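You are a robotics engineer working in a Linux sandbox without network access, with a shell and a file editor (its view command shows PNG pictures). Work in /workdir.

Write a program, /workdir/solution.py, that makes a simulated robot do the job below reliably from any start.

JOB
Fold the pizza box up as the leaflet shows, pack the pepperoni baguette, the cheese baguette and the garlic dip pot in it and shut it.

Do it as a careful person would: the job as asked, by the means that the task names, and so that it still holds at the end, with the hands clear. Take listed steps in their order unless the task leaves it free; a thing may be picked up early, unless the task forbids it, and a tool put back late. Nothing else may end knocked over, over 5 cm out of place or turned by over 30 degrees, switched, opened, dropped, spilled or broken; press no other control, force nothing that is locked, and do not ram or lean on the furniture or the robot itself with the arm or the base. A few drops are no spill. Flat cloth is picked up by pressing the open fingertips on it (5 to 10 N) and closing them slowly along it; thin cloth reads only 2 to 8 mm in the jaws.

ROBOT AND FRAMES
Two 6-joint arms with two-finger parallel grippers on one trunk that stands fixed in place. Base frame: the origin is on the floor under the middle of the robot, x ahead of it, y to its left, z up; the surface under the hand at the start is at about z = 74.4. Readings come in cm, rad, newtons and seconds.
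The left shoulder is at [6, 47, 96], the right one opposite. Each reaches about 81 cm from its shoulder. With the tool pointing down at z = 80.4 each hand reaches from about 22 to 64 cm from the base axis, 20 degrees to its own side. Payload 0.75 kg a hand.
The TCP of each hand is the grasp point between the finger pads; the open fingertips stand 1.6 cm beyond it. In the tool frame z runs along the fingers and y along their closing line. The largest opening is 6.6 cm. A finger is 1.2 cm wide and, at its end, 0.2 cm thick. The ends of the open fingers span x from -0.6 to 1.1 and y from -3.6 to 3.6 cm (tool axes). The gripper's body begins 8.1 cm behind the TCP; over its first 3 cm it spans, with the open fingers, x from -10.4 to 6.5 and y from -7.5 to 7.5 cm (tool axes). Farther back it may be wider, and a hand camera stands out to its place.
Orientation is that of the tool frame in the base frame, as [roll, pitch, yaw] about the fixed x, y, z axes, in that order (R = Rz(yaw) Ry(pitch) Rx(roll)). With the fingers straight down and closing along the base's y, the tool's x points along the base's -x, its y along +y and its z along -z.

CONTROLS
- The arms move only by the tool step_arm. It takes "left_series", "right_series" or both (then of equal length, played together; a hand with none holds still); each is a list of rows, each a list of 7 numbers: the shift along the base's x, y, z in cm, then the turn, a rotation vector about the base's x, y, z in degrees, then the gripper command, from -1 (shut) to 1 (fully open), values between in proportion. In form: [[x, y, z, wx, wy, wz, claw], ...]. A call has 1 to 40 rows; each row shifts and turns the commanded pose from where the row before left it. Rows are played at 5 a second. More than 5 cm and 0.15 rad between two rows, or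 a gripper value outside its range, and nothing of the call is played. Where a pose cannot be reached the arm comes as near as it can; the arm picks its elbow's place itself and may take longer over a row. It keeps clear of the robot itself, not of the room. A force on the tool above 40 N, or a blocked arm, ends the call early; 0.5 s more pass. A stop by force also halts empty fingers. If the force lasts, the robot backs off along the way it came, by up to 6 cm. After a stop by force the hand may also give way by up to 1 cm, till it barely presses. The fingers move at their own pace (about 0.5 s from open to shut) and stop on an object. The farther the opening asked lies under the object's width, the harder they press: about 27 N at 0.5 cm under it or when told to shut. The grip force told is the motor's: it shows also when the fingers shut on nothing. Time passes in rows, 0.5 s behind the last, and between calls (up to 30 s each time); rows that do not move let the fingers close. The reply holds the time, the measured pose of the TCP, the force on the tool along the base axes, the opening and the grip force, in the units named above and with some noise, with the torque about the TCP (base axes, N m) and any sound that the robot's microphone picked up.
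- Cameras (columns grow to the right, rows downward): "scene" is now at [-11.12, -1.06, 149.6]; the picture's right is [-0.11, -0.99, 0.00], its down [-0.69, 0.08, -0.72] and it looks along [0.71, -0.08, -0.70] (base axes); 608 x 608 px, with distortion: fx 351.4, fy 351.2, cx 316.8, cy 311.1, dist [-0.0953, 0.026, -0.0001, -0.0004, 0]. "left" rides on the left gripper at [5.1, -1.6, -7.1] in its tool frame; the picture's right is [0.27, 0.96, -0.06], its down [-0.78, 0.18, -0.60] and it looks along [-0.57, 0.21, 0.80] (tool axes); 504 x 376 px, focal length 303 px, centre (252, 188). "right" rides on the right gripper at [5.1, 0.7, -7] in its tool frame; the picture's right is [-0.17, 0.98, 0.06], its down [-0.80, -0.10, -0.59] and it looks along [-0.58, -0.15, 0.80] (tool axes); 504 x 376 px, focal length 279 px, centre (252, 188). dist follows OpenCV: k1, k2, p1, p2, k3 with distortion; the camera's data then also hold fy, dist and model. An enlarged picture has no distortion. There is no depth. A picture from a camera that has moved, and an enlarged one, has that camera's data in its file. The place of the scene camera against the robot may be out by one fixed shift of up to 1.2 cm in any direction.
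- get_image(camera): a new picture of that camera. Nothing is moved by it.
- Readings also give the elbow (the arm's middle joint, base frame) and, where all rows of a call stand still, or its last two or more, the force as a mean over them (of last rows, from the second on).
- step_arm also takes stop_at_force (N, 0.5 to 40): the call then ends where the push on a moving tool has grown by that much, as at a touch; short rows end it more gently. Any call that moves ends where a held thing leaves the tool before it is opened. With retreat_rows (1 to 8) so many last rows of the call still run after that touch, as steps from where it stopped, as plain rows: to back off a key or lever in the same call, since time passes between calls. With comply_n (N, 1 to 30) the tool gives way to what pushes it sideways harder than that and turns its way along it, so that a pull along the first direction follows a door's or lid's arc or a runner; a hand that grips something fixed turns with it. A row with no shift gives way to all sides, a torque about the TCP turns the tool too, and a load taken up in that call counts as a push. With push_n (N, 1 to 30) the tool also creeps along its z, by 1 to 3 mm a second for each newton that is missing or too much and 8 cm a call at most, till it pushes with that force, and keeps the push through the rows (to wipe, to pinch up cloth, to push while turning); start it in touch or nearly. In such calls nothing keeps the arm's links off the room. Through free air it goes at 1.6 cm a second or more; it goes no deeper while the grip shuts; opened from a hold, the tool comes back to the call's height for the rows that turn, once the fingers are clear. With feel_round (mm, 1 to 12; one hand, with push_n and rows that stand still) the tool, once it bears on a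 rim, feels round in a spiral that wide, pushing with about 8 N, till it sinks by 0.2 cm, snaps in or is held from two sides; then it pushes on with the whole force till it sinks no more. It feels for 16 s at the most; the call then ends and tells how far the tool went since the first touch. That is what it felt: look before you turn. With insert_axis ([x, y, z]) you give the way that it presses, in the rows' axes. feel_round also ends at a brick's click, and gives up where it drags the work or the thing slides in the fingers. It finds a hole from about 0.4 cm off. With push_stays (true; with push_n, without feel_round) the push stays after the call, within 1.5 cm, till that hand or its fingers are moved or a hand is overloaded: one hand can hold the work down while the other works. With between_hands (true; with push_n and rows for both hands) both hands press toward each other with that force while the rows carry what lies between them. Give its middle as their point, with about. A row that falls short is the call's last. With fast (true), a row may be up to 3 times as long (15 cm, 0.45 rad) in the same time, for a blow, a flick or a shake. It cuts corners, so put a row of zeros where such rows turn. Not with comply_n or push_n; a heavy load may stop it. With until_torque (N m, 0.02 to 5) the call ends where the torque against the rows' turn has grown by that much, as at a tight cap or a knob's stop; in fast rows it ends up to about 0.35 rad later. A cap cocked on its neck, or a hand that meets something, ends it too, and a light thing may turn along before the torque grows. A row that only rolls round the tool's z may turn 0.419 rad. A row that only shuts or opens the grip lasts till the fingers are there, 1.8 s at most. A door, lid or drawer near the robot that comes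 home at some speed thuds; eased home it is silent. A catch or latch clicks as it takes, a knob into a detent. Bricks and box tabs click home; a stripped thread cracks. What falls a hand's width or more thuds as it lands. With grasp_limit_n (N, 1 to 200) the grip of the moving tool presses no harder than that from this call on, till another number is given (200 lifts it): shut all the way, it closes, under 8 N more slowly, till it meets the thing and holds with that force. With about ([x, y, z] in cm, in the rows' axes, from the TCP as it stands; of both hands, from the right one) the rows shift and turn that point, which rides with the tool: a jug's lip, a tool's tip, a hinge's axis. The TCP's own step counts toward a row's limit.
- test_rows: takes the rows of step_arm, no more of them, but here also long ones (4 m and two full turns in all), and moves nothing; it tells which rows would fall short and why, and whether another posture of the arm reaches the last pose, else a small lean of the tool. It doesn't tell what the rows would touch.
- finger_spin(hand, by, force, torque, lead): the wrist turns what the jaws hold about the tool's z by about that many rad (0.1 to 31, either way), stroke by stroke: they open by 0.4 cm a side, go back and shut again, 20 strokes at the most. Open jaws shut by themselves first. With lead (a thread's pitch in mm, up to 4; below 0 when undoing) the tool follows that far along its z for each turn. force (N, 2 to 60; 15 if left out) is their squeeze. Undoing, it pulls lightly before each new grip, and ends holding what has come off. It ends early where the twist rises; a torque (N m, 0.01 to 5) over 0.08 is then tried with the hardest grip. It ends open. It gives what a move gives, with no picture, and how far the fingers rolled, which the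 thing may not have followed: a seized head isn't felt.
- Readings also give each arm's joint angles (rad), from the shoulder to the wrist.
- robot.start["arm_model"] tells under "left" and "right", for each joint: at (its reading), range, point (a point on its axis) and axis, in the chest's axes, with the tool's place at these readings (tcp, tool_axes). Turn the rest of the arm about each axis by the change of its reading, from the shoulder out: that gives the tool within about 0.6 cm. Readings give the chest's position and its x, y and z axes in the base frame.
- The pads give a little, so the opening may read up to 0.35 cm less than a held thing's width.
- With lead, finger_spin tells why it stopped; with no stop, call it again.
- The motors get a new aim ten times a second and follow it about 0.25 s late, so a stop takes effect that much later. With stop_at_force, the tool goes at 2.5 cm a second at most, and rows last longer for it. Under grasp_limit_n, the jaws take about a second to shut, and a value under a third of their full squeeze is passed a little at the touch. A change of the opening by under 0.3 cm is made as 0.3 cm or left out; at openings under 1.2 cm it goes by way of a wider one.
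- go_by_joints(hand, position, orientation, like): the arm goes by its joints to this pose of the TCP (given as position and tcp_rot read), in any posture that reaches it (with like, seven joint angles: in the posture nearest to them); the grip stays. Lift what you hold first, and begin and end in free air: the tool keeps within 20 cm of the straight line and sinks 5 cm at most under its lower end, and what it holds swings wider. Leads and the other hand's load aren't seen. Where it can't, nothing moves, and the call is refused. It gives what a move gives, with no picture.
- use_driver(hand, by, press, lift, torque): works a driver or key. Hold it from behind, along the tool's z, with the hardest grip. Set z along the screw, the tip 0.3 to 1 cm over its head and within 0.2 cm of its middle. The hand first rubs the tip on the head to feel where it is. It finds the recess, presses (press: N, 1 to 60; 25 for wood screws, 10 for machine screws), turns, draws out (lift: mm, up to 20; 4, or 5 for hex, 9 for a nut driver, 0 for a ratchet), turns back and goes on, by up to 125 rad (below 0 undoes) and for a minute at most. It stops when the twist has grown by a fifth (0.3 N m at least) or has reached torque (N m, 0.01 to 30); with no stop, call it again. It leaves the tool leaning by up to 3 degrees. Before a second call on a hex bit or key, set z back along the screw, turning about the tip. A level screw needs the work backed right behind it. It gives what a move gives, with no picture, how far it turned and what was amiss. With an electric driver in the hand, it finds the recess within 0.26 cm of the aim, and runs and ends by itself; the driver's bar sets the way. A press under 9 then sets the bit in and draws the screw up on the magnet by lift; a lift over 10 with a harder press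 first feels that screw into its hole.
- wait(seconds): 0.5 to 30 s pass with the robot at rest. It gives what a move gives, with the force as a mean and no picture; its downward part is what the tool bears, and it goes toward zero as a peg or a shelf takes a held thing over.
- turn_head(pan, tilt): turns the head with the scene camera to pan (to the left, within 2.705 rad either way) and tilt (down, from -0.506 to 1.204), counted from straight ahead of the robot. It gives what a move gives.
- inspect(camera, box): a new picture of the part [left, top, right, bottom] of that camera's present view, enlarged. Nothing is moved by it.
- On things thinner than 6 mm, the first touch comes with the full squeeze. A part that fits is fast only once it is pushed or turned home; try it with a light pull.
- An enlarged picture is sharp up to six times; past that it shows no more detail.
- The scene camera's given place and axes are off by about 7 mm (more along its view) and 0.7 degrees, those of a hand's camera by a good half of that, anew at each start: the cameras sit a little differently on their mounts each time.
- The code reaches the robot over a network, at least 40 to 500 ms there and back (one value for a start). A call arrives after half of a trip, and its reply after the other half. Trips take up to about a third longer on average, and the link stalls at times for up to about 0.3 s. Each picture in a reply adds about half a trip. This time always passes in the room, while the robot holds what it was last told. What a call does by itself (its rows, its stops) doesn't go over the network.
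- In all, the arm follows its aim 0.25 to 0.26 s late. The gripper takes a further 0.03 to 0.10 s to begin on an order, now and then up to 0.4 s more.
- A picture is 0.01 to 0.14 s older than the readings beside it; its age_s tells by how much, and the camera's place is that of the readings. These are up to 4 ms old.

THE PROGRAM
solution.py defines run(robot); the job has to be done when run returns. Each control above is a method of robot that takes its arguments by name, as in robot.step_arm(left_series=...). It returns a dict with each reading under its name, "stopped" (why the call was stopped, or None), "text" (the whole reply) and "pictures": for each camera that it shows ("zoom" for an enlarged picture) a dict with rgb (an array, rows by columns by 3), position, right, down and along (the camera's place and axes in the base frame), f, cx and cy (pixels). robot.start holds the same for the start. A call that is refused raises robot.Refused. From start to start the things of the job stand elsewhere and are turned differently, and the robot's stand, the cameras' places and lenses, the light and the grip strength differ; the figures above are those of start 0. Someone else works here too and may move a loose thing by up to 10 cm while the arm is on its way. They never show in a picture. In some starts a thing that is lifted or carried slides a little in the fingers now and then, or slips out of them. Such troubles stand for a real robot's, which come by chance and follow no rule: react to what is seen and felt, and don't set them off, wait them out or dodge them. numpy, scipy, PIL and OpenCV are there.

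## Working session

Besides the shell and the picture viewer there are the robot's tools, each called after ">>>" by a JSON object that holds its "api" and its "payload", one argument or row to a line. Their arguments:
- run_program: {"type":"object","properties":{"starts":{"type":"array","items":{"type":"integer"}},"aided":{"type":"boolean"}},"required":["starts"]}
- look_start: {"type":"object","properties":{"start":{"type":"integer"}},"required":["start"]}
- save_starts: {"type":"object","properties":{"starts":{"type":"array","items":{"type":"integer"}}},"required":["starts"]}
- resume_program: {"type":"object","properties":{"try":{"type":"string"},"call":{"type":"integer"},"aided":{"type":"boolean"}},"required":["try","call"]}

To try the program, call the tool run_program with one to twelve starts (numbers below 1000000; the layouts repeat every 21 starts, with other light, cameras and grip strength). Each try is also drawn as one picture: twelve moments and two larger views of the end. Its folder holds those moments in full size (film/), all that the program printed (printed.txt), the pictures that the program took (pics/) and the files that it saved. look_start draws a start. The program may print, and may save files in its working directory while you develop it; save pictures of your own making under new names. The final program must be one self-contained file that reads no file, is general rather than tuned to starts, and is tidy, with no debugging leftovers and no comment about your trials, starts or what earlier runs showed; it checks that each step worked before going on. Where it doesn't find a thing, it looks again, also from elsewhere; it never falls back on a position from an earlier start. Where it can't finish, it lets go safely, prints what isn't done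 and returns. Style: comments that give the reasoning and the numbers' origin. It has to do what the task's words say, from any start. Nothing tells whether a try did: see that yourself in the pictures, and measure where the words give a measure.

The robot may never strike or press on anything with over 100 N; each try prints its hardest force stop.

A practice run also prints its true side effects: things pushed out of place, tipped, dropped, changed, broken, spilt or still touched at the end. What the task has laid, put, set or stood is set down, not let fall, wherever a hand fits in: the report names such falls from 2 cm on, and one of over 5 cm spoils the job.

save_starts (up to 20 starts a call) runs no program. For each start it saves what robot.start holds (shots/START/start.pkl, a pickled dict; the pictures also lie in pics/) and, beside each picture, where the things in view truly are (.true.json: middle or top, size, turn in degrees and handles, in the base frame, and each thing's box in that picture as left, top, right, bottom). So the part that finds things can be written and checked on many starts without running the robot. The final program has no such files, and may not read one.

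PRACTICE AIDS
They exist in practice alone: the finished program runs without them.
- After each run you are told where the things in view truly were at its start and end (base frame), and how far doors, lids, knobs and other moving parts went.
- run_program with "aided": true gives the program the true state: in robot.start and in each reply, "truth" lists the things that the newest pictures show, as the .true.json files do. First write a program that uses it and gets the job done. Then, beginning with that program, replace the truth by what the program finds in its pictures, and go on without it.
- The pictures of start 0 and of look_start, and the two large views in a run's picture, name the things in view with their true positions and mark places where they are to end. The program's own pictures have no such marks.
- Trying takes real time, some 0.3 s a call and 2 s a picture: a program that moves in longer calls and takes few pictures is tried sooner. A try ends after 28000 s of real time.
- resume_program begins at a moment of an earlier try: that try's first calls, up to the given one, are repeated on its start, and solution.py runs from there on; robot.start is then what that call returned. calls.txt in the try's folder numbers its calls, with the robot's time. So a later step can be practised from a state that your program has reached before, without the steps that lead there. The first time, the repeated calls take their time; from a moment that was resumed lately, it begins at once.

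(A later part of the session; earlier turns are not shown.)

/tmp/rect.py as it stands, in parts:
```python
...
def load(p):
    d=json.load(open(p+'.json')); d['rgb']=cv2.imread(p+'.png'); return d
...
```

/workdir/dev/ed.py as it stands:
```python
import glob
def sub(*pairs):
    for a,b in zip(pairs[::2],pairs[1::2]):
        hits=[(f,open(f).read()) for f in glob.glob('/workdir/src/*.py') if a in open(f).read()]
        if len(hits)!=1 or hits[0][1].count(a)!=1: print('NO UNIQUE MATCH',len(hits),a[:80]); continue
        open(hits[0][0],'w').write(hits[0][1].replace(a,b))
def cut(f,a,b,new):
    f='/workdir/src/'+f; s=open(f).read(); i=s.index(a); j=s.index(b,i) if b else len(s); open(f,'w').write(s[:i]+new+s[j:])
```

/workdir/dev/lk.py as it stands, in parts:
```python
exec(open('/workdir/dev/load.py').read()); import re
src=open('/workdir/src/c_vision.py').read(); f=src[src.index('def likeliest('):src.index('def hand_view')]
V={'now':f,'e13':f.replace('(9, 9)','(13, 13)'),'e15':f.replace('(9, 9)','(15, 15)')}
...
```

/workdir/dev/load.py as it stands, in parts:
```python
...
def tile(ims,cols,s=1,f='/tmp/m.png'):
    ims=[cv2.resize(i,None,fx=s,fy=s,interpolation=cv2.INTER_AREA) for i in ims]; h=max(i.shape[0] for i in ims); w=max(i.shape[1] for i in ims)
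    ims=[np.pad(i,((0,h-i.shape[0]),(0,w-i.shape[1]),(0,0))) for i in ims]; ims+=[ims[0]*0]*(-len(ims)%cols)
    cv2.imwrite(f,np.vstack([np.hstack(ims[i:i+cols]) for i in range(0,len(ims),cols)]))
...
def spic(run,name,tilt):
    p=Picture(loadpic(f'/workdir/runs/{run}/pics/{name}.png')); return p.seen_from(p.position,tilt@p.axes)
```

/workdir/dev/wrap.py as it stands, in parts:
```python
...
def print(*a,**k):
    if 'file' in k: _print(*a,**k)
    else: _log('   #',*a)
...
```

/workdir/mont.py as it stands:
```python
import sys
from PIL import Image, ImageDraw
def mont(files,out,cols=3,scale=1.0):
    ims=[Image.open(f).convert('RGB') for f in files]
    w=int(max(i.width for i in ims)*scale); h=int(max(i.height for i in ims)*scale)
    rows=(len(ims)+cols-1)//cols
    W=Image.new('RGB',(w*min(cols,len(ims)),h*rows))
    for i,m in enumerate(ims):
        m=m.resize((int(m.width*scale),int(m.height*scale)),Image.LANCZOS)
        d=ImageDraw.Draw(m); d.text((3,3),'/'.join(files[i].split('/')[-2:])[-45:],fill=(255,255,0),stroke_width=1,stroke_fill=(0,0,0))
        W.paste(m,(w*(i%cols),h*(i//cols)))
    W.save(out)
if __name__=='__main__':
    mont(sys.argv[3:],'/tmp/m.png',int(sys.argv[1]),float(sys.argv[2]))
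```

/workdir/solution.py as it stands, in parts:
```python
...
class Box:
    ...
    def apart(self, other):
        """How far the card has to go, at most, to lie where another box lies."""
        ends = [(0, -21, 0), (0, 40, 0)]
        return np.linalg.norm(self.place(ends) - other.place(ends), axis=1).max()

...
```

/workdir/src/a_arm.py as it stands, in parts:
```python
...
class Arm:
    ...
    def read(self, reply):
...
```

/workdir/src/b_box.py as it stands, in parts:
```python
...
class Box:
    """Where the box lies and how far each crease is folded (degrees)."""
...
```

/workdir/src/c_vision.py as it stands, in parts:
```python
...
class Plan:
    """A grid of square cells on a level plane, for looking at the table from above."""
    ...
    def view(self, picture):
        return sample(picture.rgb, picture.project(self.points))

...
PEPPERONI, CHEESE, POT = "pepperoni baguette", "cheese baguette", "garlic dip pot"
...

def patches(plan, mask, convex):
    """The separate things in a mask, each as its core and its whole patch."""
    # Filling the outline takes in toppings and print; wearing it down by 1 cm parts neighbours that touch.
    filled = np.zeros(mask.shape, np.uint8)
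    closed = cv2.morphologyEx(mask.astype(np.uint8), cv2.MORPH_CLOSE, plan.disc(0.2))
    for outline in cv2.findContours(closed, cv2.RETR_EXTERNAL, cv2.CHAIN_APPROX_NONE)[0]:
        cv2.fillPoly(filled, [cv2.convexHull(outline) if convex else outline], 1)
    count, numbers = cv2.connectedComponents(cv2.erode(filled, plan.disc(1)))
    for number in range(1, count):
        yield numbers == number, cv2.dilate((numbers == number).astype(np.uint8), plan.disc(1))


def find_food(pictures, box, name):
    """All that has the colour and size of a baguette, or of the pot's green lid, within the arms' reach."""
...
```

>>> {"api": "run_program", "payload": {
  "starts": [320,321,322,323,324,325,326]
}}

```text
start 320: the program ran to its end; ended at 2046 s after 844 calls; force stops 2, the hardest at 40 N; side effects: none; picture: runs/096_start320/film.png
truly, at the start (base frame, cm): pizza box middle [41.1, -12.3, 73.5], turned -11.0 degrees; pepperoni baguette middle [44.3, -58.4, 74.8], turned 144.0 degrees; pizza box inside top [41.2, -12.2, 73.7], turned -11.0 degrees; cheese baguette middle [47.3, -50.9, 74.8], turned 131.0 degrees; garlic dip pot middle [54.2, 44.6, 74.7], turned -139.0 degrees; pizza box left back ear middle [31.4, 2.9, 73.5], turned to 0.0 degrees (shut 90.0, open 0.0); pizza box back wall middle [43.7, 0.5, 73.5], turned to -0.0 degrees (shut 90.0, open 0.0); pizza box left lid wing middle [34.9, 15.4, 73.5], turned to 0.0 degrees (shut 90.0, open 0.0); pizza box lid middle [46.2, 12.8, 73.5], turned to 0.0 degrees (shut 90.0, open 0.0); pizza box left side middle [28.8, -9.8, 73.5], turned to 0.0 degrees (shut 90.0, open 0.0); pizza box inner wall middle [37.4, -30.5, 73.5], turned to 0.0 degrees (shut 90.0, open 0.0); pizza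 box wall top middle [38.0, -27.8, 73.5], turned to 0.0 degrees (shut 90.0, open 0.0); pizza box front wall middle [38.5, -25.2, 73.5], turned to -0.0 degrees (shut 90.0, open 0.0); pizza box right front ear middle [50.8, -27.8, 73.5], turned to -0.0 degrees (shut 90.0, open 0.0); pizza box left front ear middle [26.2, -22.8, 73.5], turned to -0.0 degrees (shut 90.0, open 0.0); pizza box right back ear middle [56.0, -2.1, 73.5], turned to 0.0 degrees (shut 90.0, open 0.0)
truly, at the end (base frame, cm): pizza box middle [41.1, -14.9, 73.5], turned -2.0 degrees; garlic dip pot middle [41.6, -8.2, 75.0], turned -124.0 degrees; baking tray middle [45.0, -55.4, 73.9], turned -27.0 degrees; pizza box wall top middle [40.8, -25.3, 78.4], turned to 84.3 degrees (shut 90.0, open 0.0); pizza box front wall middle [40.8, -25.6, 76.0], turned to 89.4 degrees (shut 90.0, open 0.0); pizza box inner wall middle [40.8, -24.9, 76.1], turned to 94.8 degrees (shut 90.0, open 0.0); pizza box lid flap middle [40.8, -24.4, 75.8], turned to 85.6 degrees (shut 90.0, open 0.0)
truly, parts that move: pizza box left back ear turns from 90 (shut) to 0 (open) degrees: 0 at the start, -24 to 172 on the way, 89.5 at the end; pizza box back wall turns from 90 (shut) to 0 (open) degrees: -0 at the start, -1 to 90.7 on the way, 87.5 at the end; pizza box left lid wing turns from 90 (shut) to 0 (open) degrees: 0 at the start, 0 to 164.9 on the way, 97.8 at the end; pizza box lid turns from 90 (shut) to 0 (open) degrees: 0 at the start, -2.3 to 94.2 on the way, 94.2 at the end; pizza box left side turns from 90 (shut) to 0 (open) degrees: 0 at the start, 0 to 144.6 on the way, 90.5 at the end; pizza box inner wall turns from 90 (shut) to 0 (open) degrees: 0 at the start, 0 to 109.5 on the way, 94.8 at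 the end; pizza box wall top turns from 90 (shut) to 0 (open) degrees: 0 at the start, -0.1 to 102.7 on the way, 84.3 at the end; pizza box front wall turns from 90 (shut) to 0 (open) degrees: -0 at the start, -2.7 to 90.7 on the way, 89.4 at the end
The box is folded, packed and shut.

start 321: the program ran to its end; ended at 1785 s after 776 calls; force stops 2, the hardest at 40 N; side effects: none; picture: runs/096_start321/film.png
truly, at the start (base frame, cm): pizza box middle [49.4, -14.2, 74.5], turned 3.0 degrees; pepperoni baguette middle [47.4, -46.4, 75.7], turned 11.0 degrees; pizza box inside top [49.3, -14.0, 74.6], turned 3.0 degrees; cheese baguette middle [52.2, -53.0, 75.7], turned -159.0 degrees; garlic dip pot middle [53.8, 34.9, 75.5], turned -149.0 degrees; pizza box left front ear middle [37.6, -28.1, 74.5], turned to -0.0 degrees (shut 90.0, open 0.0); pizza box inner wall middle [50.4, -32.7, 74.5], turned to 0.0 degrees (shut 90.0, open 0.0); pizza box wall top middle [50.2, -30.0, 74.5], turned to 0.0 degrees (shut 90.0, open 0.0); baking tray middle [48.5, -49.7, 74.8], turned -153.0 degrees; pizza box front wall middle [50.1, -27.2, 74.5], turned to -0.0 degrees (shut 90.0, open 0.0); pizza box left back ear middle [36.1, -1.9, 74.5], turned to 0.0 degrees (shut 90.0, open 0.0); pizza box left lid wing middle [36.3, 11.1, 74.5], turned to 0.0 degrees (shut 90.0, open 0.0); pizza box left side middle [36.8, -14.9, 74.5], turned to 0.0 degrees (shut 90.0, open 0.0); pizza box right front ear middle [62.6, -26.7, 74.5], turned to -0.0 degrees (shut 90.0, open 0.0); pizza box lid middle [47.9, 11.4, 74.5], turned to 0.0 degrees (shut 90.0, open 0.0); pizza box back wall middle [48.6, -1.1, 74.5], turned to -0.0 degrees (shut 90.0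, open 0.0)
truly, at the end (base frame, cm): pizza box middle [41.7, -9.0, 74.5], turned 0.0 degrees; pepperoni baguette middle [46.2, -11.1, 75.6], turned 82.0 degrees; pizza box inside top [41.7, -8.8, 74.6], turned 0.0 degrees; cheese baguette middle [37.4, -10.7, 75.6], turned -81.0 degrees; garlic dip pot middle [41.8, -3.0, 75.8], turned -149.0 degrees; baking tray middle [48.5, -49.7, 74.8], turned -153.0 degrees; pizza box lid flap middle [41.5, 26.9, 81.6], turned to 57.7 degrees (shut 90.0, open 0.0)
truly, parts that move: pizza box left front ear turns from 90 (shut) to 0 (open) degrees: -0 at the start, -11.1 to 172 on the way, 89.6 at the end; pizza box inner wall turns from 90 (shut) to 0 (open) degrees: 0 at the start, 0 to 109.4 on the way, 92.2 at the end; pizza box wall top turns from 90 (shut) to 0 (open) degrees: 0 at the start, 0 to 101.1 on the way, 86.9 at the end; pizza box front wall turns from 90 (shut) to 0 (open) degrees: -0 at the start, -2.8 to 90.8 on the way, 89.4 at the end; pizza box left back ear turns from 90 (shut) to 0 (open) degrees: 0 at the start, -11 to 172 on the way, 90.8 at the end; pizza box left lid wing turns from 90 (shut) to 0 (open) degrees: 0 at the start, 0 to 161.3 on the way, 94.2 at the end; pizza box left side turns from 90 (shut) to 0 (open) degrees: 0 at the start, 0 to 139.8 on the way, 91.4 at the end; pizza box right front ear turns from 90 (shut) to 0 (open) degrees: -0 at the start, -22.6 to 172 on the way, 89.6 at the end
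Letting go and looking again: the cheese baguette did not come along.
Stopped: the garlic dip pot is not to be seen. Not done: packing, shutting the box.

start 322: the program ran to its end; ended at 2045 s after 852 calls; force stops 1, the hardest at 40 N; side effects: none; picture: runs/096_start322/film.png
truly, at the start (base frame, cm): pizza box middle [44.0, -5.6, 74.3], turned 34.0 degrees; pepperoni baguette middle [52.1, -36.6, 75.4], turned -149.0 degrees; pizza box inside top [43.9, -5.4, 74.5], turned 34.0 degrees; cheese baguette middle [52.5, -46.8, 75.4], turned 11.0 degrees; garlic dip pot middle [32.9, 46.6, 75.4], turned 112.0 degrees; baking tray middle [52.1, -39.8, 74.6], turned -173.0 degrees; pizza box left front ear middle [41.0, -23.6, 74.3], turned to 0.0 degrees (shut 90.0, open 0.0); pizza box inner wall middle [54.3, -20.9, 74.3], turned to 0.0 degrees (shut 90.0, open 0.0); pizza box back wall middle [36.7, 5.3, 74.3], turned to -0.0 degrees (shut 90.0, open 0.0); pizza box wall top middle [52.8, -18.7, 74.3], turned to -0.0 degrees (shut 90.0, open 0.0); pizza box lid middle [29.7, 15.7, 74.3], turned to -0.0 degrees (shut 90.0, open 0.0); pizza box front wall middle [51.3, -16.4, 74.3], turned to -0.0 degrees (shut 90.0, open 0.0); pizza box right back ear middle [47.2, 12.2, 74.3], turned to 0.0 degrees (shut 90.0, open 0.0); pizza box left back ear middle [26.4, -1.7, 74.3], turned to 0.0 degrees (shut 90.0, open 0.0); pizza box right lid wing middle [39.2, 22.5, 74.3], turned to 0.0 degrees (shut 90.0, open 0.0); pizza box left lid wing middle [19.9, 9.5, 74.3], turned to 0.0 degrees (shut 90.0, open 0.0)
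truly, at the end (base frame, cm): pizza box middle [42.6, -9.7, 74.3], turned -2.0 degrees; garlic dip pot middle [42.9, -3.5, 75.7], turned 111.0 degrees; baking tray middle [52.1, -39.8, 74.6], turned -173.0 degrees
truly, parts that move: pizza box left front ear turns from 90 (shut) to 0 (open) degrees: 0 at the start, -0.3 to 172 on the way, 89.6 at the end; pizza box inner wall turns from 90 (shut) to 0 (open) degrees: 0 at the start, 0 to 109.6 on the way, 93.9 at the end; pizza box back wall turns from 90 (shut) to 0 (open) degrees: -0 at the start, -0.2 to 90.7 on the way, 87.7 at the end; pizza box wall top turns from 90 (shut) to 0 (open) degrees: -0 at the start, -0 to 104.5 on the way, 85.2 at the end; pizza box lid turns from 90 (shut) to 0 (open) degrees: -0 at the start, -2.3 to 93.4 on the way, 93.4 at the end; pizza box front wall turns from 90 (shut) to 0 (open) degrees: -0 at the start, -1.7 to 90.9 on the way, 89.4 at the end; pizza box right back ear turns from 90 (shut) to 0 (open) degrees: 0 at the start, -8.3 to 172 on the way, 89.9 at the end; pizza box left back ear turns from 90 (shut) to 0 (open) degrees: 0 at the start, -2.5 to 172 on the way, 89.5 at the end
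The box is folded, packed and shut.

start 323: the program ran to its end; ended at 1594 s after 721 calls; force stops 2, the hardest at 40 N; side effects: none; picture: runs/096_start323/film.png
truly, at the start (base frame, cm): pizza box middle [46.3, -7.0, 75.1], turned 5.0 degrees; pepperoni baguette middle [57.2, -37.8, 76.2], turned -140.0 degrees; pizza box inside top [46.2, -6.8, 75.2], turned 5.0 degrees; cheese baguette middle [62.1, -42.6, 76.2], turned -146.0 degrees; garlic dip pot middle [22.3, 38.7, 76.1], turned 11.0 degrees; pizza box left back ear middle [32.7, 5.0, 75.1], turned to 0.0 degrees (shut 90.0, open 0.0); pizza box left lid wing middle [32.6, 18.0, 75.1], turned to 0.0 degrees (shut 90.0, open 0.0); pizza box back wall middle [45.2, 6.1, 75.1], turned to -0.0 degrees (shut 90.0, open 0.0); pizza box left front ear middle [34.8, -21.2, 75.1], turned to -0.0 degrees (shut 90.0, open 0.0); pizza box lid middle [44.2, 18.6, 75.1], turned to 0.0 degrees (shut 90.0, open 0.0); pizza box inner wall middle [47.8, -25.4, 75.1], turned to 0.0 degrees (shut 90.0, open 0.0); pizza box wall top middle [47.5, -22.7, 75.1], turned to 0.0 degrees (shut 90.0, open 0.0); pizza box left side middle [33.7, -8.0, 75.1], turned to 0.0 degrees (shut 90.0, open 0.0); pizza box front wall middle [47.3, -20.0, 75.1], turned to -0.0 degrees (shut 90.0, open 0.0); pizza box right back ear middle [57.7, 7.0, 75.1], turned to 0.0 degrees (shut 90.0, open 0.0); pizza box lid flap middle [43.2, 30.6, 75.1], turned to 0.0 degrees (shut 90.0, open 0.0)
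truly, at the end (base frame, cm): garlic dip pot middle [43.2, -3.5, 76.4], turned 100.0 degrees; baking tray middle [59.5, -41.2, 75.4], turned 59.0 degrees; pizza box wall top middle [43.1, -19.6, 79.9], turned to 84.9 degrees (shut 90.0, open 0.0)
truly, parts that move: pizza box left back ear turns from 90 (shut) to 0 (open) degrees: 0 at the start, -11.4 to 172 on the way, 89.4 at the end; pizza box left lid wing turns from 90 (shut) to 0 (open) degrees: 0 at the start, -1.4 to 163.4 on the way, 95.3 at the end; pizza box back wall turns from 90 (shut) to 0 (open) degrees: -0 at the start, -0 to 90.7 on the way, 87.5 at the end; pizza box left front ear turns from 90 (shut) to 0 (open) degrees: -0 at the start, -11.4 to 172 on the way, 89.6 at the end; pizza box lid turns from 90 (shut) to 0 (open) degrees: 0 at the start, -2.3 to 94 on the way, 94 at the end; pizza box inner wall turns from 90 (shut) to 0 (open) degrees: 0 at the start, 0 to 109.1 on the way, 94.2 at the end; pizza box wall top turns from 90 (shut) to 0 (open) degrees: 0 at the start, 0 to 103.4 on the way, 84.9 at the end; pizza box left side turns from 90 (shut) to 0 (open) degrees: 0 at the start, 0 to 140 on the way, 90.1 at the end
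The box is folded, packed and shut.

start 324: the program ran to its end; ended at 2072 s after 787 calls; force stops 0; side effects: none; picture: runs/096_start324/film.png
truly, at the start (base frame, cm): pizza box middle [42.9, -2.8, 74.4], turned 1.0 degrees; pepperoni baguette middle [55.3, -37.5, 75.6], turned 64.0 degrees; pizza box inside top [42.9, -2.6, 74.5], turned 1.0 degrees; cheese baguette middle [58.1, -49.3, 75.6], turned -127.0 degrees; garlic dip pot middle [58.8, 42.0, 75.4], turned 92.0 degrees; baking tray middle [56.1, -43.1, 74.8], turned 36.0 degrees; pizza box inner wall middle [43.3, -21.3, 74.4], turned to 0.0 degrees (shut 90.0, open 0.0); pizza box wall top middle [43.3, -18.6, 74.4], turned to 0.0 degrees (shut 90.0, open 0.0); pizza box front wall middle [43.2, -15.8, 74.4], turned to -0.0 degrees (shut 90.0, open 0.0); pizza box left side middle [30.4, -3.0, 74.4], turned to 0.0 degrees (shut 90.0, open 0.0); pizza box right front ear middle [55.8, -15.7, 74.4], turned to -0.0 degrees (shut 90.0, open 0.0); pizza box left back ear middle [30.1, 10.0, 74.4], turned to 0.0 degrees (shut 90.0, open 0.0); pizza box left front ear middle [30.7, -16.3, 74.4], turned to -0.0 degrees (shut 90.0, open 0.0); pizza box back wall middle [42.7, 10.3, 74.4], turned to -0.0 degrees (shut 90.0, open 0.0); pizza box left lid wing middle [30.8, 22.9, 74.4], turned to 0.0 degrees (shut 90.0, open 0.0); pizza box lid middle [42.4, 22.9, 74.4], turned to 0.0 degrees (shut 90.0, open 0.0)
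truly, at the end (base frame, cm): pizza box middle [42.4, -8.5, 74.4], turned -2.0 degrees; garlic dip pot middle [42.7, -2.6, 75.7], turned 91.0 degrees; baking tray middle [56.1, -43.1, 74.8], turned 36.0 degrees
truly, parts that move: pizza box inner wall turns from 90 (shut) to 0 (open) degrees: 0 at the start, 0 to 109.2 on the way, 95.6 at the end; pizza box wall top turns from 90 (shut) to 0 (open) degrees: 0 at the start, 0 to 102.5 on the way, 83.5 at the end; pizza box front wall turns from 90 (shut) to 0 (open) degrees: -0 at the start, -1.2 to 91.1 on the way, 89.4 at the end; pizza box left side turns from 90 (shut) to 0 (open) degrees: 0 at the start, 0 to 135.8 on the way, 89.7 at the end; pizza box right front ear turns from 90 (shut) to 0 (open) degrees: -0 at the start, -9.2 to 172 on the way, 89.6 at the end; pizza box left back ear turns from 90 (shut) to 0 (open) degrees: 0 at the start, -3.1 to 172 on the way, 89.4 at the end; pizza box left front ear turns from 90 (shut) to 0 (open) degrees: -0 at the start, -2.9 to 172 on the way, 89.6 at the end; pizza box back wall turns from 90 (shut) to 0 (open) degrees: -0 at the start, -5.6 to 90.8 on the way, 87.5 at the end
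The box is folded, packed and shut.

start 325: the program ran to its end; ended at 1839 s after 774 calls; force stops 1, the hardest at 40 N; side effects: none; picture: runs/096_start325/film.png
truly, at the start (base frame, cm): pizza box middle [45.2, -4.6, 73.3], turned 18.0 degrees; pepperoni baguette middle [44.7, -43.3, 74.5], turned 118.0 degrees; pizza box inside top [45.1, -4.4, 73.5], turned 18.0 degrees; cheese baguette middle [35.7, -47.8, 74.5], turned 71.0 degrees; garlic dip pot middle [56.7, 35.1, 74.5], turned -134.0 degrees; pizza box left back ear middle [29.2, 3.9, 73.3], turned to 0.0 degrees (shut 90.0, open 0.0); pizza box back wall middle [41.1, 7.8, 73.3], turned to -0.0 degrees (shut 90.0, open 0.0); baking tray middle [39.9, -46.0, 73.7], turned -66.0 degrees; pizza box left side middle [33.3, -8.5, 73.3], turned to 0.0 degrees (shut 90.0, open 0.0); pizza box left lid wing middle [26.0, 16.4, 73.3], turned to 0.0 degrees (shut 90.0, open 0.0); pizza box lid middle [37.1, 19.8, 73.3], turned to 0.0 degrees (shut 90.0, open 0.0); pizza box inner wall middle [51.0, -22.1, 73.3], turned to 0.0 degrees (shut 90.0, open 0.0); pizza box right back ear middle [53.0, 11.7, 73.3], turned to 0.0 degrees (shut 90.0, open 0.0); pizza box left front ear middle [37.4, -21.1, 73.3], turned to -0.0 degrees (shut 90.0, open 0.0); pizza box wall top middle [50.2, -19.6, 73.3], turned to 0.0 degrees (shut 90.0, open 0.0); pizza box right side middle [57.1, -0.6, 73.3], turned to 0.0 degrees (shut 90.0, open 0.0)
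truly, at the end (base frame, cm): pizza box middle [42.2, -9.9, 73.3], turned 1.0 degrees; garlic dip pot middle [42.1, -4.1, 74.8], turned -134.0 degrees; baking tray middle [39.9, -46.0, 73.7], turned -66.0 degrees; pizza box wall top middle [42.4, -20.2, 78.2], turned to 85.1 degrees (shut 90.0, open 0.0)
truly, parts that move: pizza box left back ear turns from 90 (shut) to 0 (open) degrees: 0 at the start, -8.2 to 172 on the way, 91.3 at the end; pizza box back wall turns from 90 (shut) to 0 (open) degrees: -0 at the start, -4.8 to 90.7 on the way, 88.1 at the end; pizza box left side turns from 90 (shut) to 0 (open) degrees: 0 at the start, 0 to 138.5 on the way, 90.3 at the end; pizza box left lid wing turns from 90 (shut) to 0 (open) degrees: 0 at the start, -0.1 to 157.6 on the way, 92 at the end; pizza box lid turns from 90 (shut) to 0 (open) degrees: 0 at the start, -2.5 to 92.9 on the way, 92.9 at the end; pizza box inner wall turns from 90 (shut) to 0 (open) degrees: 0 at the start, 0 to 109 on the way, 94.1 at the end; pizza box right back ear turns from 90 (shut) to 0 (open) degrees: 0 at the start, -7 to 172 on the way, 92 at the end; pizza box left front ear turns from 90 (shut) to 0 (open) degrees: -0 at the start, -8.2 to 172 on the way, 89.6 at the end
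The box is folded, packed and shut.

start 326: the program ran to its end; ended at 2141 s after 910 calls; force stops 2, the hardest at 40 N; side effects: none; picture: runs/096_start326/film.png
truly, at the start (base frame, cm): pizza box middle [36.1, -9.1, 73.5], turned -15.0 degrees; pepperoni baguette middle [33.3, -46.5, 74.6], turned -25.0 degrees; pizza box inside top [36.2, -8.9, 73.6], turned -15.0 degrees; cheese baguette middle [35.2, -39.5, 74.6], turned 163.0 degrees; garlic dip pot middle [27.7, 20.2, 74.5], turned 157.0 degrees; pizza box left side middle [24.0, -5.9, 73.5], turned to 0.0 degrees (shut 90.0, open 0.0); pizza box left back ear middle [27.3, 6.7, 73.5], turned to 0.0 degrees (shut 90.0, open 0.0); pizza box back wall middle [39.4, 3.5, 73.5], turned to -0.0 degrees (shut 90.0, open 0.0); pizza box front wall middle [32.8, -21.8, 73.5], turned to -0.0 degrees (shut 90.0, open 0.0); pizza box left lid wing middle [31.5, 18.9, 73.5], turned to 0.0 degrees (shut 90.0, open 0.0); pizza box right side middle [48.3, -12.3, 73.5], turned to 0.0 degrees (shut 90.0, open 0.0); pizza box wall top middle [32.1, -24.4, 73.5], turned to 0.0 degrees (shut 90.0, open 0.0); pizza box lid middle [42.6, 15.7, 73.5], turned to 0.0 degrees (shut 90.0, open 0.0); pizza box right back ear middle [51.6, 0.3, 73.5], turned to 0.0 degrees (shut 90.0, open 0.0); pizza box inner wall middle [31.4, -27.0, 73.5], turned to 0.0 degrees (shut 90.0, open 0.0); baking tray middle [34.1, -44.2, 73.8], turned -32.0 degrees
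truly, at the end (base frame, cm): pizza box middle [43.3, -7.3, 73.5], turned -8.0 degrees; garlic dip pot middle [44.1, -1.4, 74.8], turned -159.0 degrees; baking tray middle [34.1, -44.2, 73.9], turned -32.0 degrees
truly, parts that move: pizza box left side turns from 90 (shut) to 0 (open) degrees: 0 at the start, 0 to 139.6 on the way, 90.6 at the end; pizza box left back ear turns from 90 (shut) to 0 (open) degrees: 0 at the start, -10.6 to 172 on the way, 89.5 at the end; pizza box back wall turns from 90 (shut) to 0 (open) degrees: -0 at the start, -0 to 90.7 on the way, 87.5 at the end; pizza box front wall turns from 90 (shut) to 0 (open) degrees: -0 at the start, -1.8 to 90.9 on the way, 89.4 at the end; pizza box left lid wing turns from 90 (shut) to 0 (open) degrees: 0 at the start, 0 to 162.4 on the way, 95.4 at the end; pizza box right side turns from 90 (shut) to 0 (open) degrees: 0 at the start, -7.2 to 135.2 on the way, 91.3 at the end; pizza box wall top turns from 90 (shut) to 0 (open) degrees: 0 at the start, 0 to 103.5 on the way, 84.2 at the end; pizza box lid turns from 90 (shut) to 0 (open) degrees: 0 at the start, -2.3 to 93.8 on the way, 93.8 at the end
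The box is folded, packed and shut.
```

```bash
cd /workdir; python3 - <<'E'
s=open('/workdir/src/c_vision.py').read()
i=s.index('def patches'); j=s.rfind('\n\n\n',0,s.rfind('\n\n\n',0,i))
print(s[j:] if i-j<900 else s[i:])
E
ls runs/096_start321/pics/*zoom.png | sort -V | tail -10 | xargs -n1 basename | tr '\n' ' '; python3 mont.py 1 1 $(ls runs/096_start321/pics/*zoom.png | sort -V | tail -2 | head -1); cat dev/food3.py
```

```text
PEPPERONI, CHEESE, POT = "pepperoni baguette", "cheese baguette", "garlic dip pot"
# A thing in the box frame: its middle, its length's turn from y, its width, and how red or green it is.
Food = namedtuple("Food", "centre yaw width colour")


def patches(plan, mask, convex):
    """The separate things in a mask, each as its core and its whole patch."""
    # Filling the outline takes in toppings and print; wearing it down by 1 cm parts neighbours that touch.
    filled = np.zeros(mask.shape, np.uint8)
    closed = cv2.morphologyEx(mask.astype(np.uint8), cv2.MORPH_CLOSE, plan.disc(0.2))
    for outline in cv2.findContours(closed, cv2.RETR_EXTERNAL, cv2.CHAIN_APPROX_NONE)[0]:
        cv2.fillPoly(filled, [cv2.convexHull(outline) if convex else outline], 1)
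    count, numbers = cv2.connectedComponents(cv2.erode(filled, plan.disc(1)))
    for number in range(1, count):
        yield numbers == number, cv2.dilate((numbers == number).astype(np.uint8), plan.disc(1))


def find_food(pictures, box, name):
    """All that has the colour and size of a baguette, or of the pot's green lid, within the arms' reach."""
    plan = Plan(box.origin[2] + (2.3 if name == POT else 1.6), (15, -75), (85, 65), 0.15)
    red, green, blue = np.max([plan.view(picture) for picture in pictures], 0).transpose(2, 0, 1)
    light = (red + green + blue) / 3 + 0.05
    if name == POT:
        # The lid is glossy: under a highlight only a trace of its green is left.
        colour = tint = (green - np.maximum(red, blue)) / light
        limits, lengths = [0.04], (3, 7.5)
    else:
        # This is 0.3 for cheese and 0.8 for pepperoni.
        colour = np.clip((red - green) / np.maximum(red - blue, 0.1), 0, 1)
        # Bread is only about 0.15 warmer than the card round it, so the limit between them has to be sought.
        tint = 2 * red - green - blue
        limits, lengths = np.arange(0.2, 1.1, 0.05), (8, 17)
    candidates = []
    for limit in limits:
        for core, patch in patches(plan, tint > limit, convex=name == POT):
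            points = box.local(plan.points[patch > 0])[:, :2]
            axes = np.linalg.eigh(np.cov(points.T))[1]
            width, length = np.ptp(points @ axes, axis=0)
            # Toppings and print set food apart from a bottle of one colour.
            low, high = np.percentile(colour[core], (15, 80))
            if 3 < width < 7 and lengths[0] < length < lengths[1] and high > 1.15 * low:
                rim, around = patch > cv2.erode(patch, plan.disc(0.45)), cv2.dilate(patch, plan.disc(0.45)) > patch
                contrast = np.percentile(tint[rim], 25) - np.percentile(tint[around], 75)
                yaw = np.degrees(np.arctan2(axes[1, 1], axes[0, 1])) % 180 - 90
                candidates.append((contrast, Food(points.mean(0), yaw, width, high)))
    found = []
    for contrast, food in sorted(candidates, key=lambda candidate: -candidate[0]):
        if (name == POT or contrast > 0.04) and all(np.linalg.norm(food.centre - other.centre) > 3.5 for other in found):
            found.append(food)
    return found

808_zoom.png 809_zoom.png 810_zoom.png 811_zoom.png 814_zoom.png 815_zoom.png 816_zoom.png 819_zoom.png 820_zoom.png 821_zoom.png exec(open('/workdir/dev/load.py').read())
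import os
for n in sorted(map(int,os.listdir('/workdir/shots'))):
    s=pickle.load(open(f'/workdir/shots/{n}/start.pkl','rb')); p=Picture(s['pictures']['scene'])
    T={q['name']:q for q in json.load(open(f'/workdir/shots/{n}/pics/000_scene.true.json'))['things']}
    b=Box((0,0,T['pizza box']['centre'][2]),0,1); F=find_food([p],b,CHEESE); o=[]
    for f in F:
        d={k:np.linalg.norm(f.centre-T[k]['centre'][:2]) for k in (PEPPERONI,CHEESE) if k in T}; k=min(d,key=d.get,default=None)
        o.append('%s%.1f'%(k[0],f.colour) if k and d[k]<3.8 else 'X(%d,%d)'%tuple(f.centre))
    print(n,*o,end=' | ')
```

View /tmp/m.png

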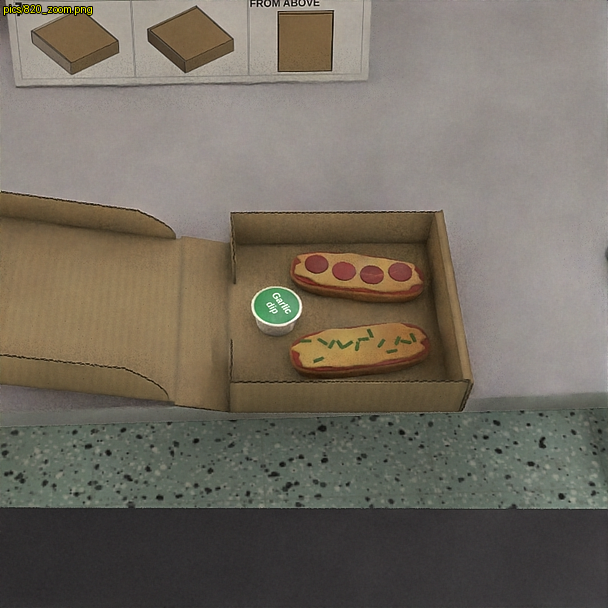

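```bash
cd /workdir && cat > dev/pot.py <<'E'
exec(open('/workdir/dev/load.py').read())
box=Box((41.7,-9,74.5),0,1); ims=[]
P=[spic('096_start321',f'{n}_zoom',np.eye(3)) for n in (809,810,811)]
print(find_food(P,box,POT))
plan = Plan(box.origin[2] + 2.3, (15, -75), (85, 65), 0.15)
rgb=np.max([plan.view(p) for p in P], 0); r,g,b=rgb.transpose(2,0,1); t=(g-np.maximum(r,b))/((r+g+b)/3+.05)
ims.append(np.clip(rgb[...,::-1]*200,0,255).astype('u1'))
m=np.zeros(rgb.shape,'u1')
for core,patch in patches(plan,t>.04,True): m[patch>0]=(0,0,120)
m[t>.04]=(0,255,0); ims.append(m)
ims=[np.ascontiguousarray(i.transpose(1,0,2)[::-1,::-1]) for i in ims]
tile(ims,2,.55)
E
python3 dev/pot.py
```

```text
[]
```

View /tmp/m.png

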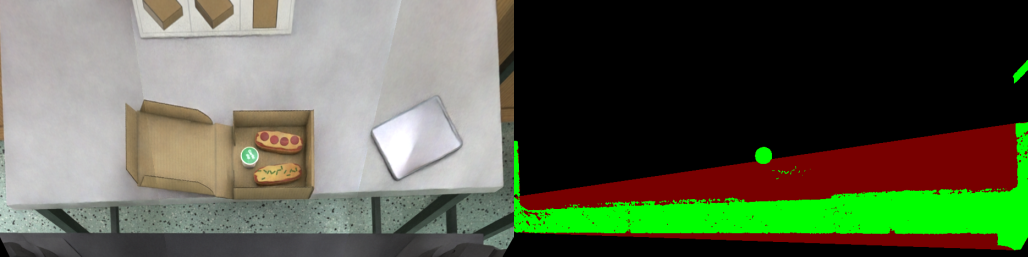

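```bash
cd /workdir && python3 - <<'E'
exec(open('/workdir/dev/ed.py').read())
sub('''def patches(plan, mask, convex):
    """The separate things in a mask, each as its core and its whole patch."""
''','''def patches(plan, mask, convex_below):
    """The separate things in a mask, each as its core and its whole patch; those under a size (cm) are rounded out."""
''')
sub('''        cv2.fillPoly(filled, [cv2.convexHull(outline) if convex else outline], 1)
''','''        size = np.ptp(outline, axis=0).max() * plan.cell
        cv2.fillPoly(filled, [cv2.convexHull(outline) if size < convex_below else outline], 1)
''')
sub('''        # The lid is glossy: under a highlight only a trace of its green is left.
''','''        # The lid is glossy: under a highlight only a trace of its green is left. Floor and shadows
        # may have that trace as well; where the lid runs into them, the higher limit sets it apart.
''')
sub("limits, lengths = [0.04], (3, 7.5)","limits, lengths = (0.04, 0.15), (3, 7.5)")
sub("tint > limit, convex=name == POT)","tint > limit, convex_below=lengths[1] * (name == POT))")
sub('''    found = []
    for contrast, food in sorted(candidates, key=lambda candidate: -candidate[0]):
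''','''    if name != POT:
        candidates.sort(key=lambda candidate: -candidate[0])
    found = []
    for contrast, food in candidates:
''')
E
cat > dev/pot2.py <<'E'
exec(open('/workdir/dev/load.py').read())
import os
old={}; exec(open('/workdir/bak/096/solution.py').read(),old)
box=Box((0,0,74.5),0,1); n=same=0
for d in sorted(sum([glob.glob(f'/workdir/runs/{a}_*') for a in sys.argv[1:]],[])):
    Z_=set(int(os.path.basename(f).split('_')[0]) for f in glob.glob(d+'/pics/*_zoom.png'))
    ends=sorted(z for z in Z_ if z>400 and {z-1,z-2}<=Z_ and z+1 not in Z_)
    for e in ends[:1]+ends[-1:]:
        P=[spic(os.path.basename(d),f'{k}_zoom',np.eye(3)) for k in (e-2,e-1,e)]
        a,b=[sorted(f(P,box,POT),key=lambda x:-x.colour) for f in (old['find_food'],find_food)]; n+=1
        if len(a)==len(b)==1 and np.linalg.norm(a[0].centre-b[0].centre)<.05: same+=1
        else: print(d[-12:],e,*['|'+' '.join('%d,%d:%.2f'%(*x.centre,x.colour) for x in F) for F in (a,b)])
print(n,same)
E
python3 dev/pot2.py 076 077 085 086 096
```

```text
076_start200 745 |25,20:0.44 |25,20:0.44 24,-67:0.07
076_start200 833 |41,0:0.37 |41,0:0.37 34,-68:0.06
076_start201 760 |38,48:0.47 32,-29:0.05 |38,48:0.47 74,-61:0.09 58,-67:0.07 23,-36:0.06 59,-73:0.06
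076_start202 666 |34,44:0.51 |34,44:0.51 21,-29:0.07
076_start202 753 |42,-3:0.24 |42,-3:0.24 21,-29:0.08
076_start203 653 |35,35:0.57 |35,35:0.57 58,-72:0.06 23,-35:0.05
076_start203 745 |43,15:0.51 |43,15:0.51 58,-72:0.06
076_start204 842 |64,42:0.24 |64,42:0.24 24,-31:0.05
076_start204 934 |41,-2:0.23 |41,-2:0.23 24,-27:0.05 24,-22:0.05
077_start205 758 |44,-4:0.45 41,-73:0.06 |44,-4:0.45 41,-73:0.06
077_start206 884 |37,38:0.42 |37,38:0.42 24,-73:0.06
077_start206 975 |42,-1:0.45 |42,-1:0.45 24,-73:0.05
077_start207 659 |55,23:0.46 |55,23:0.46 52,58:0.05
077_start210 633 |43,41:0.54 39,-73:0.05 |43,41:0.54 39,-73:0.05
077_start210 773 |43,-5:0.37 39,-73:0.05 |43,-5:0.37 39,-73:0.05
077_start211 665 |33,41:0.64 |33,41:0.64 54,-70:0.07
077_start212 997 |50,29:0.44 26,-72:0.05 20,-72:0.05 |50,29:0.44 26,-72:0.05 20,-72:0.05
077_start212 1088 |40,-5:0.50 |40,-5:0.50 24,13:0.05
085_start303 750 |40,-3:0.14 53,-73:0.06 |40,-3:0.14 53,-73:0.06
085_start305 768 |26,19:0.46 |26,19:0.46 34,-70:0.06
085_start305 860 |43,0:0.41 35,-71:0.05 |43,0:0.41 35,-71:0.05
086_start308 716 |35,34:0.66 23,63:0.08 |35,34:0.66 23,63:0.08 56,-72:0.07
086_start308 809 |41,14:0.59 23,63:0.08 55,-72:0.07 |41,14:0.59 23,63:0.08 55,-72:0.07
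086_start310 732 |43,0:0.37 |43,0:0.37 42,-72:0.08
086_start313 691 |28,43:0.43 |28,43:0.43 82,-72:0.07
086_start313 783 |42,-3:0.09 |42,-3:0.09 26,-57:0.05
096_start320 748 |54,44:0.49 34,-72:0.06 |54,44:0.49 51,63:0.07 34,-72:0.06
096_start320 836 |42,-7:0.41 |42,-7:0.41 50,63:0.06
096_start321 696 |54,35:0.54 |54,35:0.54 49,-73:0.09
096_start321 821 | |42,-3:0.36 49,-73:0.10
096_start324 780 |43,-3:0.10 22,-1:0.04 |43,-3:0.10 22,20:0.06 25,-10:0.05 22,-1:0.04
68 37
```

```bash
cd /workdir && cat > dev/pot3.py <<'E'
exec(open('/workdir/dev/load.py').read())
import os
s=open('/workdir/src/c_vision.py').read(); exec(s[s.index('def find_food'):].replace('yaw, width, high)','contrast, width, high)'))
box=Box((0,0,74.5),0,1); T=[]; F=[]
for d in sorted(sum([glob.glob(f'/workdir/runs/{a}_*') for a in sys.argv[1:]],[])):
    Z_=set(int(os.path.basename(f).split('_')[0]) for f in glob.glob(d+'/pics/*_zoom.png'))
    ends=sorted(z for z in Z_ if z>400 and {z-1,z-2}<=Z_ and z+1 not in Z_)
    for e in ends[:1]+ends[-1:]:
        P=[spic(os.path.basename(d),f'{k}_zoom',np.eye(3)) for k in (e-2,e-1,e)]
        a=sorted(find_food(P,box,POT),key=lambda x:-x.colour)
        if not a: print('none',d[-12:],e); continue
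        T.append((a[0].yaw,a[0].colour,a[0].width)); F+=[(x.yaw,x.colour,x.width) for x in a[1:]]
print(len(T),'pot lowest\n',np.array(sorted(T)[:7]).T.round(3)*[[100],[100],[1]]); print(len(F),'others highest\n',np.array(sorted(F)[-7:]).T.round(3)*[[100],[100],[1]])
E
python3 dev/pot3.py 070 072 076 077 083 085 086 096
```

```text
100 pot lowest
 [[ 3.2   3.2   3.4   3.5   3.6   3.7   3.9 ]
 [46.   48.7  45.6  66.3  43.2  47.3  60.3 ]
 [ 4.92  4.92  4.01  4.58  4.91  4.77  5.04]]
68 others highest
 [[0.9  1.   1.2  1.8  1.9  3.7  3.9 ]
 [6.2  7.3  7.9  9.2  7.2  7.5  7.9 ]
 [3.07 4.6  4.91 3.22 3.1  3.08 3.08]]
```

```bash
cd /workdir && ls src && grep -n "look_for_food" -n src/*.py && sed -n '/^def look_for_food/,/^def /p' src/f_pack.py
```

```text
a_arm.py
b_box.py
c_vision.py
d_rig.py
d_setup.py
e_fold.py
f_pack.py
src/f_pack.py:5:def look_for_food(rig, name):
src/f_pack.py:111:    end = np.sign(look_for_food(rig, POT).centre[1])
src/f_pack.py:116:            food = look_for_food(rig, name)
def look_for_food(rig, name):
    """Find a thing with the scene camera. Of the two baguettes, the redder has the pepperoni."""
    for reach in (None, 45, 24):
        if reach:
            # A parked hand may be hiding it.
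            for arm, s in zip(rig.arms, (1, -1)):
                rig.travel(arm, np.array([reach, s * 68, 108]), DOWN, None, 0)
        thirds = [rig.enlarged(np.array(list(product((18, 82), (y, y + 50), rig.box.origin[2:])))) for y in (-75, -30, 15)]
        found = [food for food in sorted(find_food(thirds, rig.box, name), key=lambda food: food.centre[0])
                 if rig.table.at(rig.box.place((*food.centre, 0)))[1] > -2]
        if name == POT and found:
            return max(found, key=lambda food: food.colour)
        if len(found) >= 2:
            return (max if name == PEPPERONI else min)(found[:2], key=lambda food: food.colour)
    raise Failed(f"the {name} is not to be seen")


def seen_by_hand(rig, arm, name, food, within):
```

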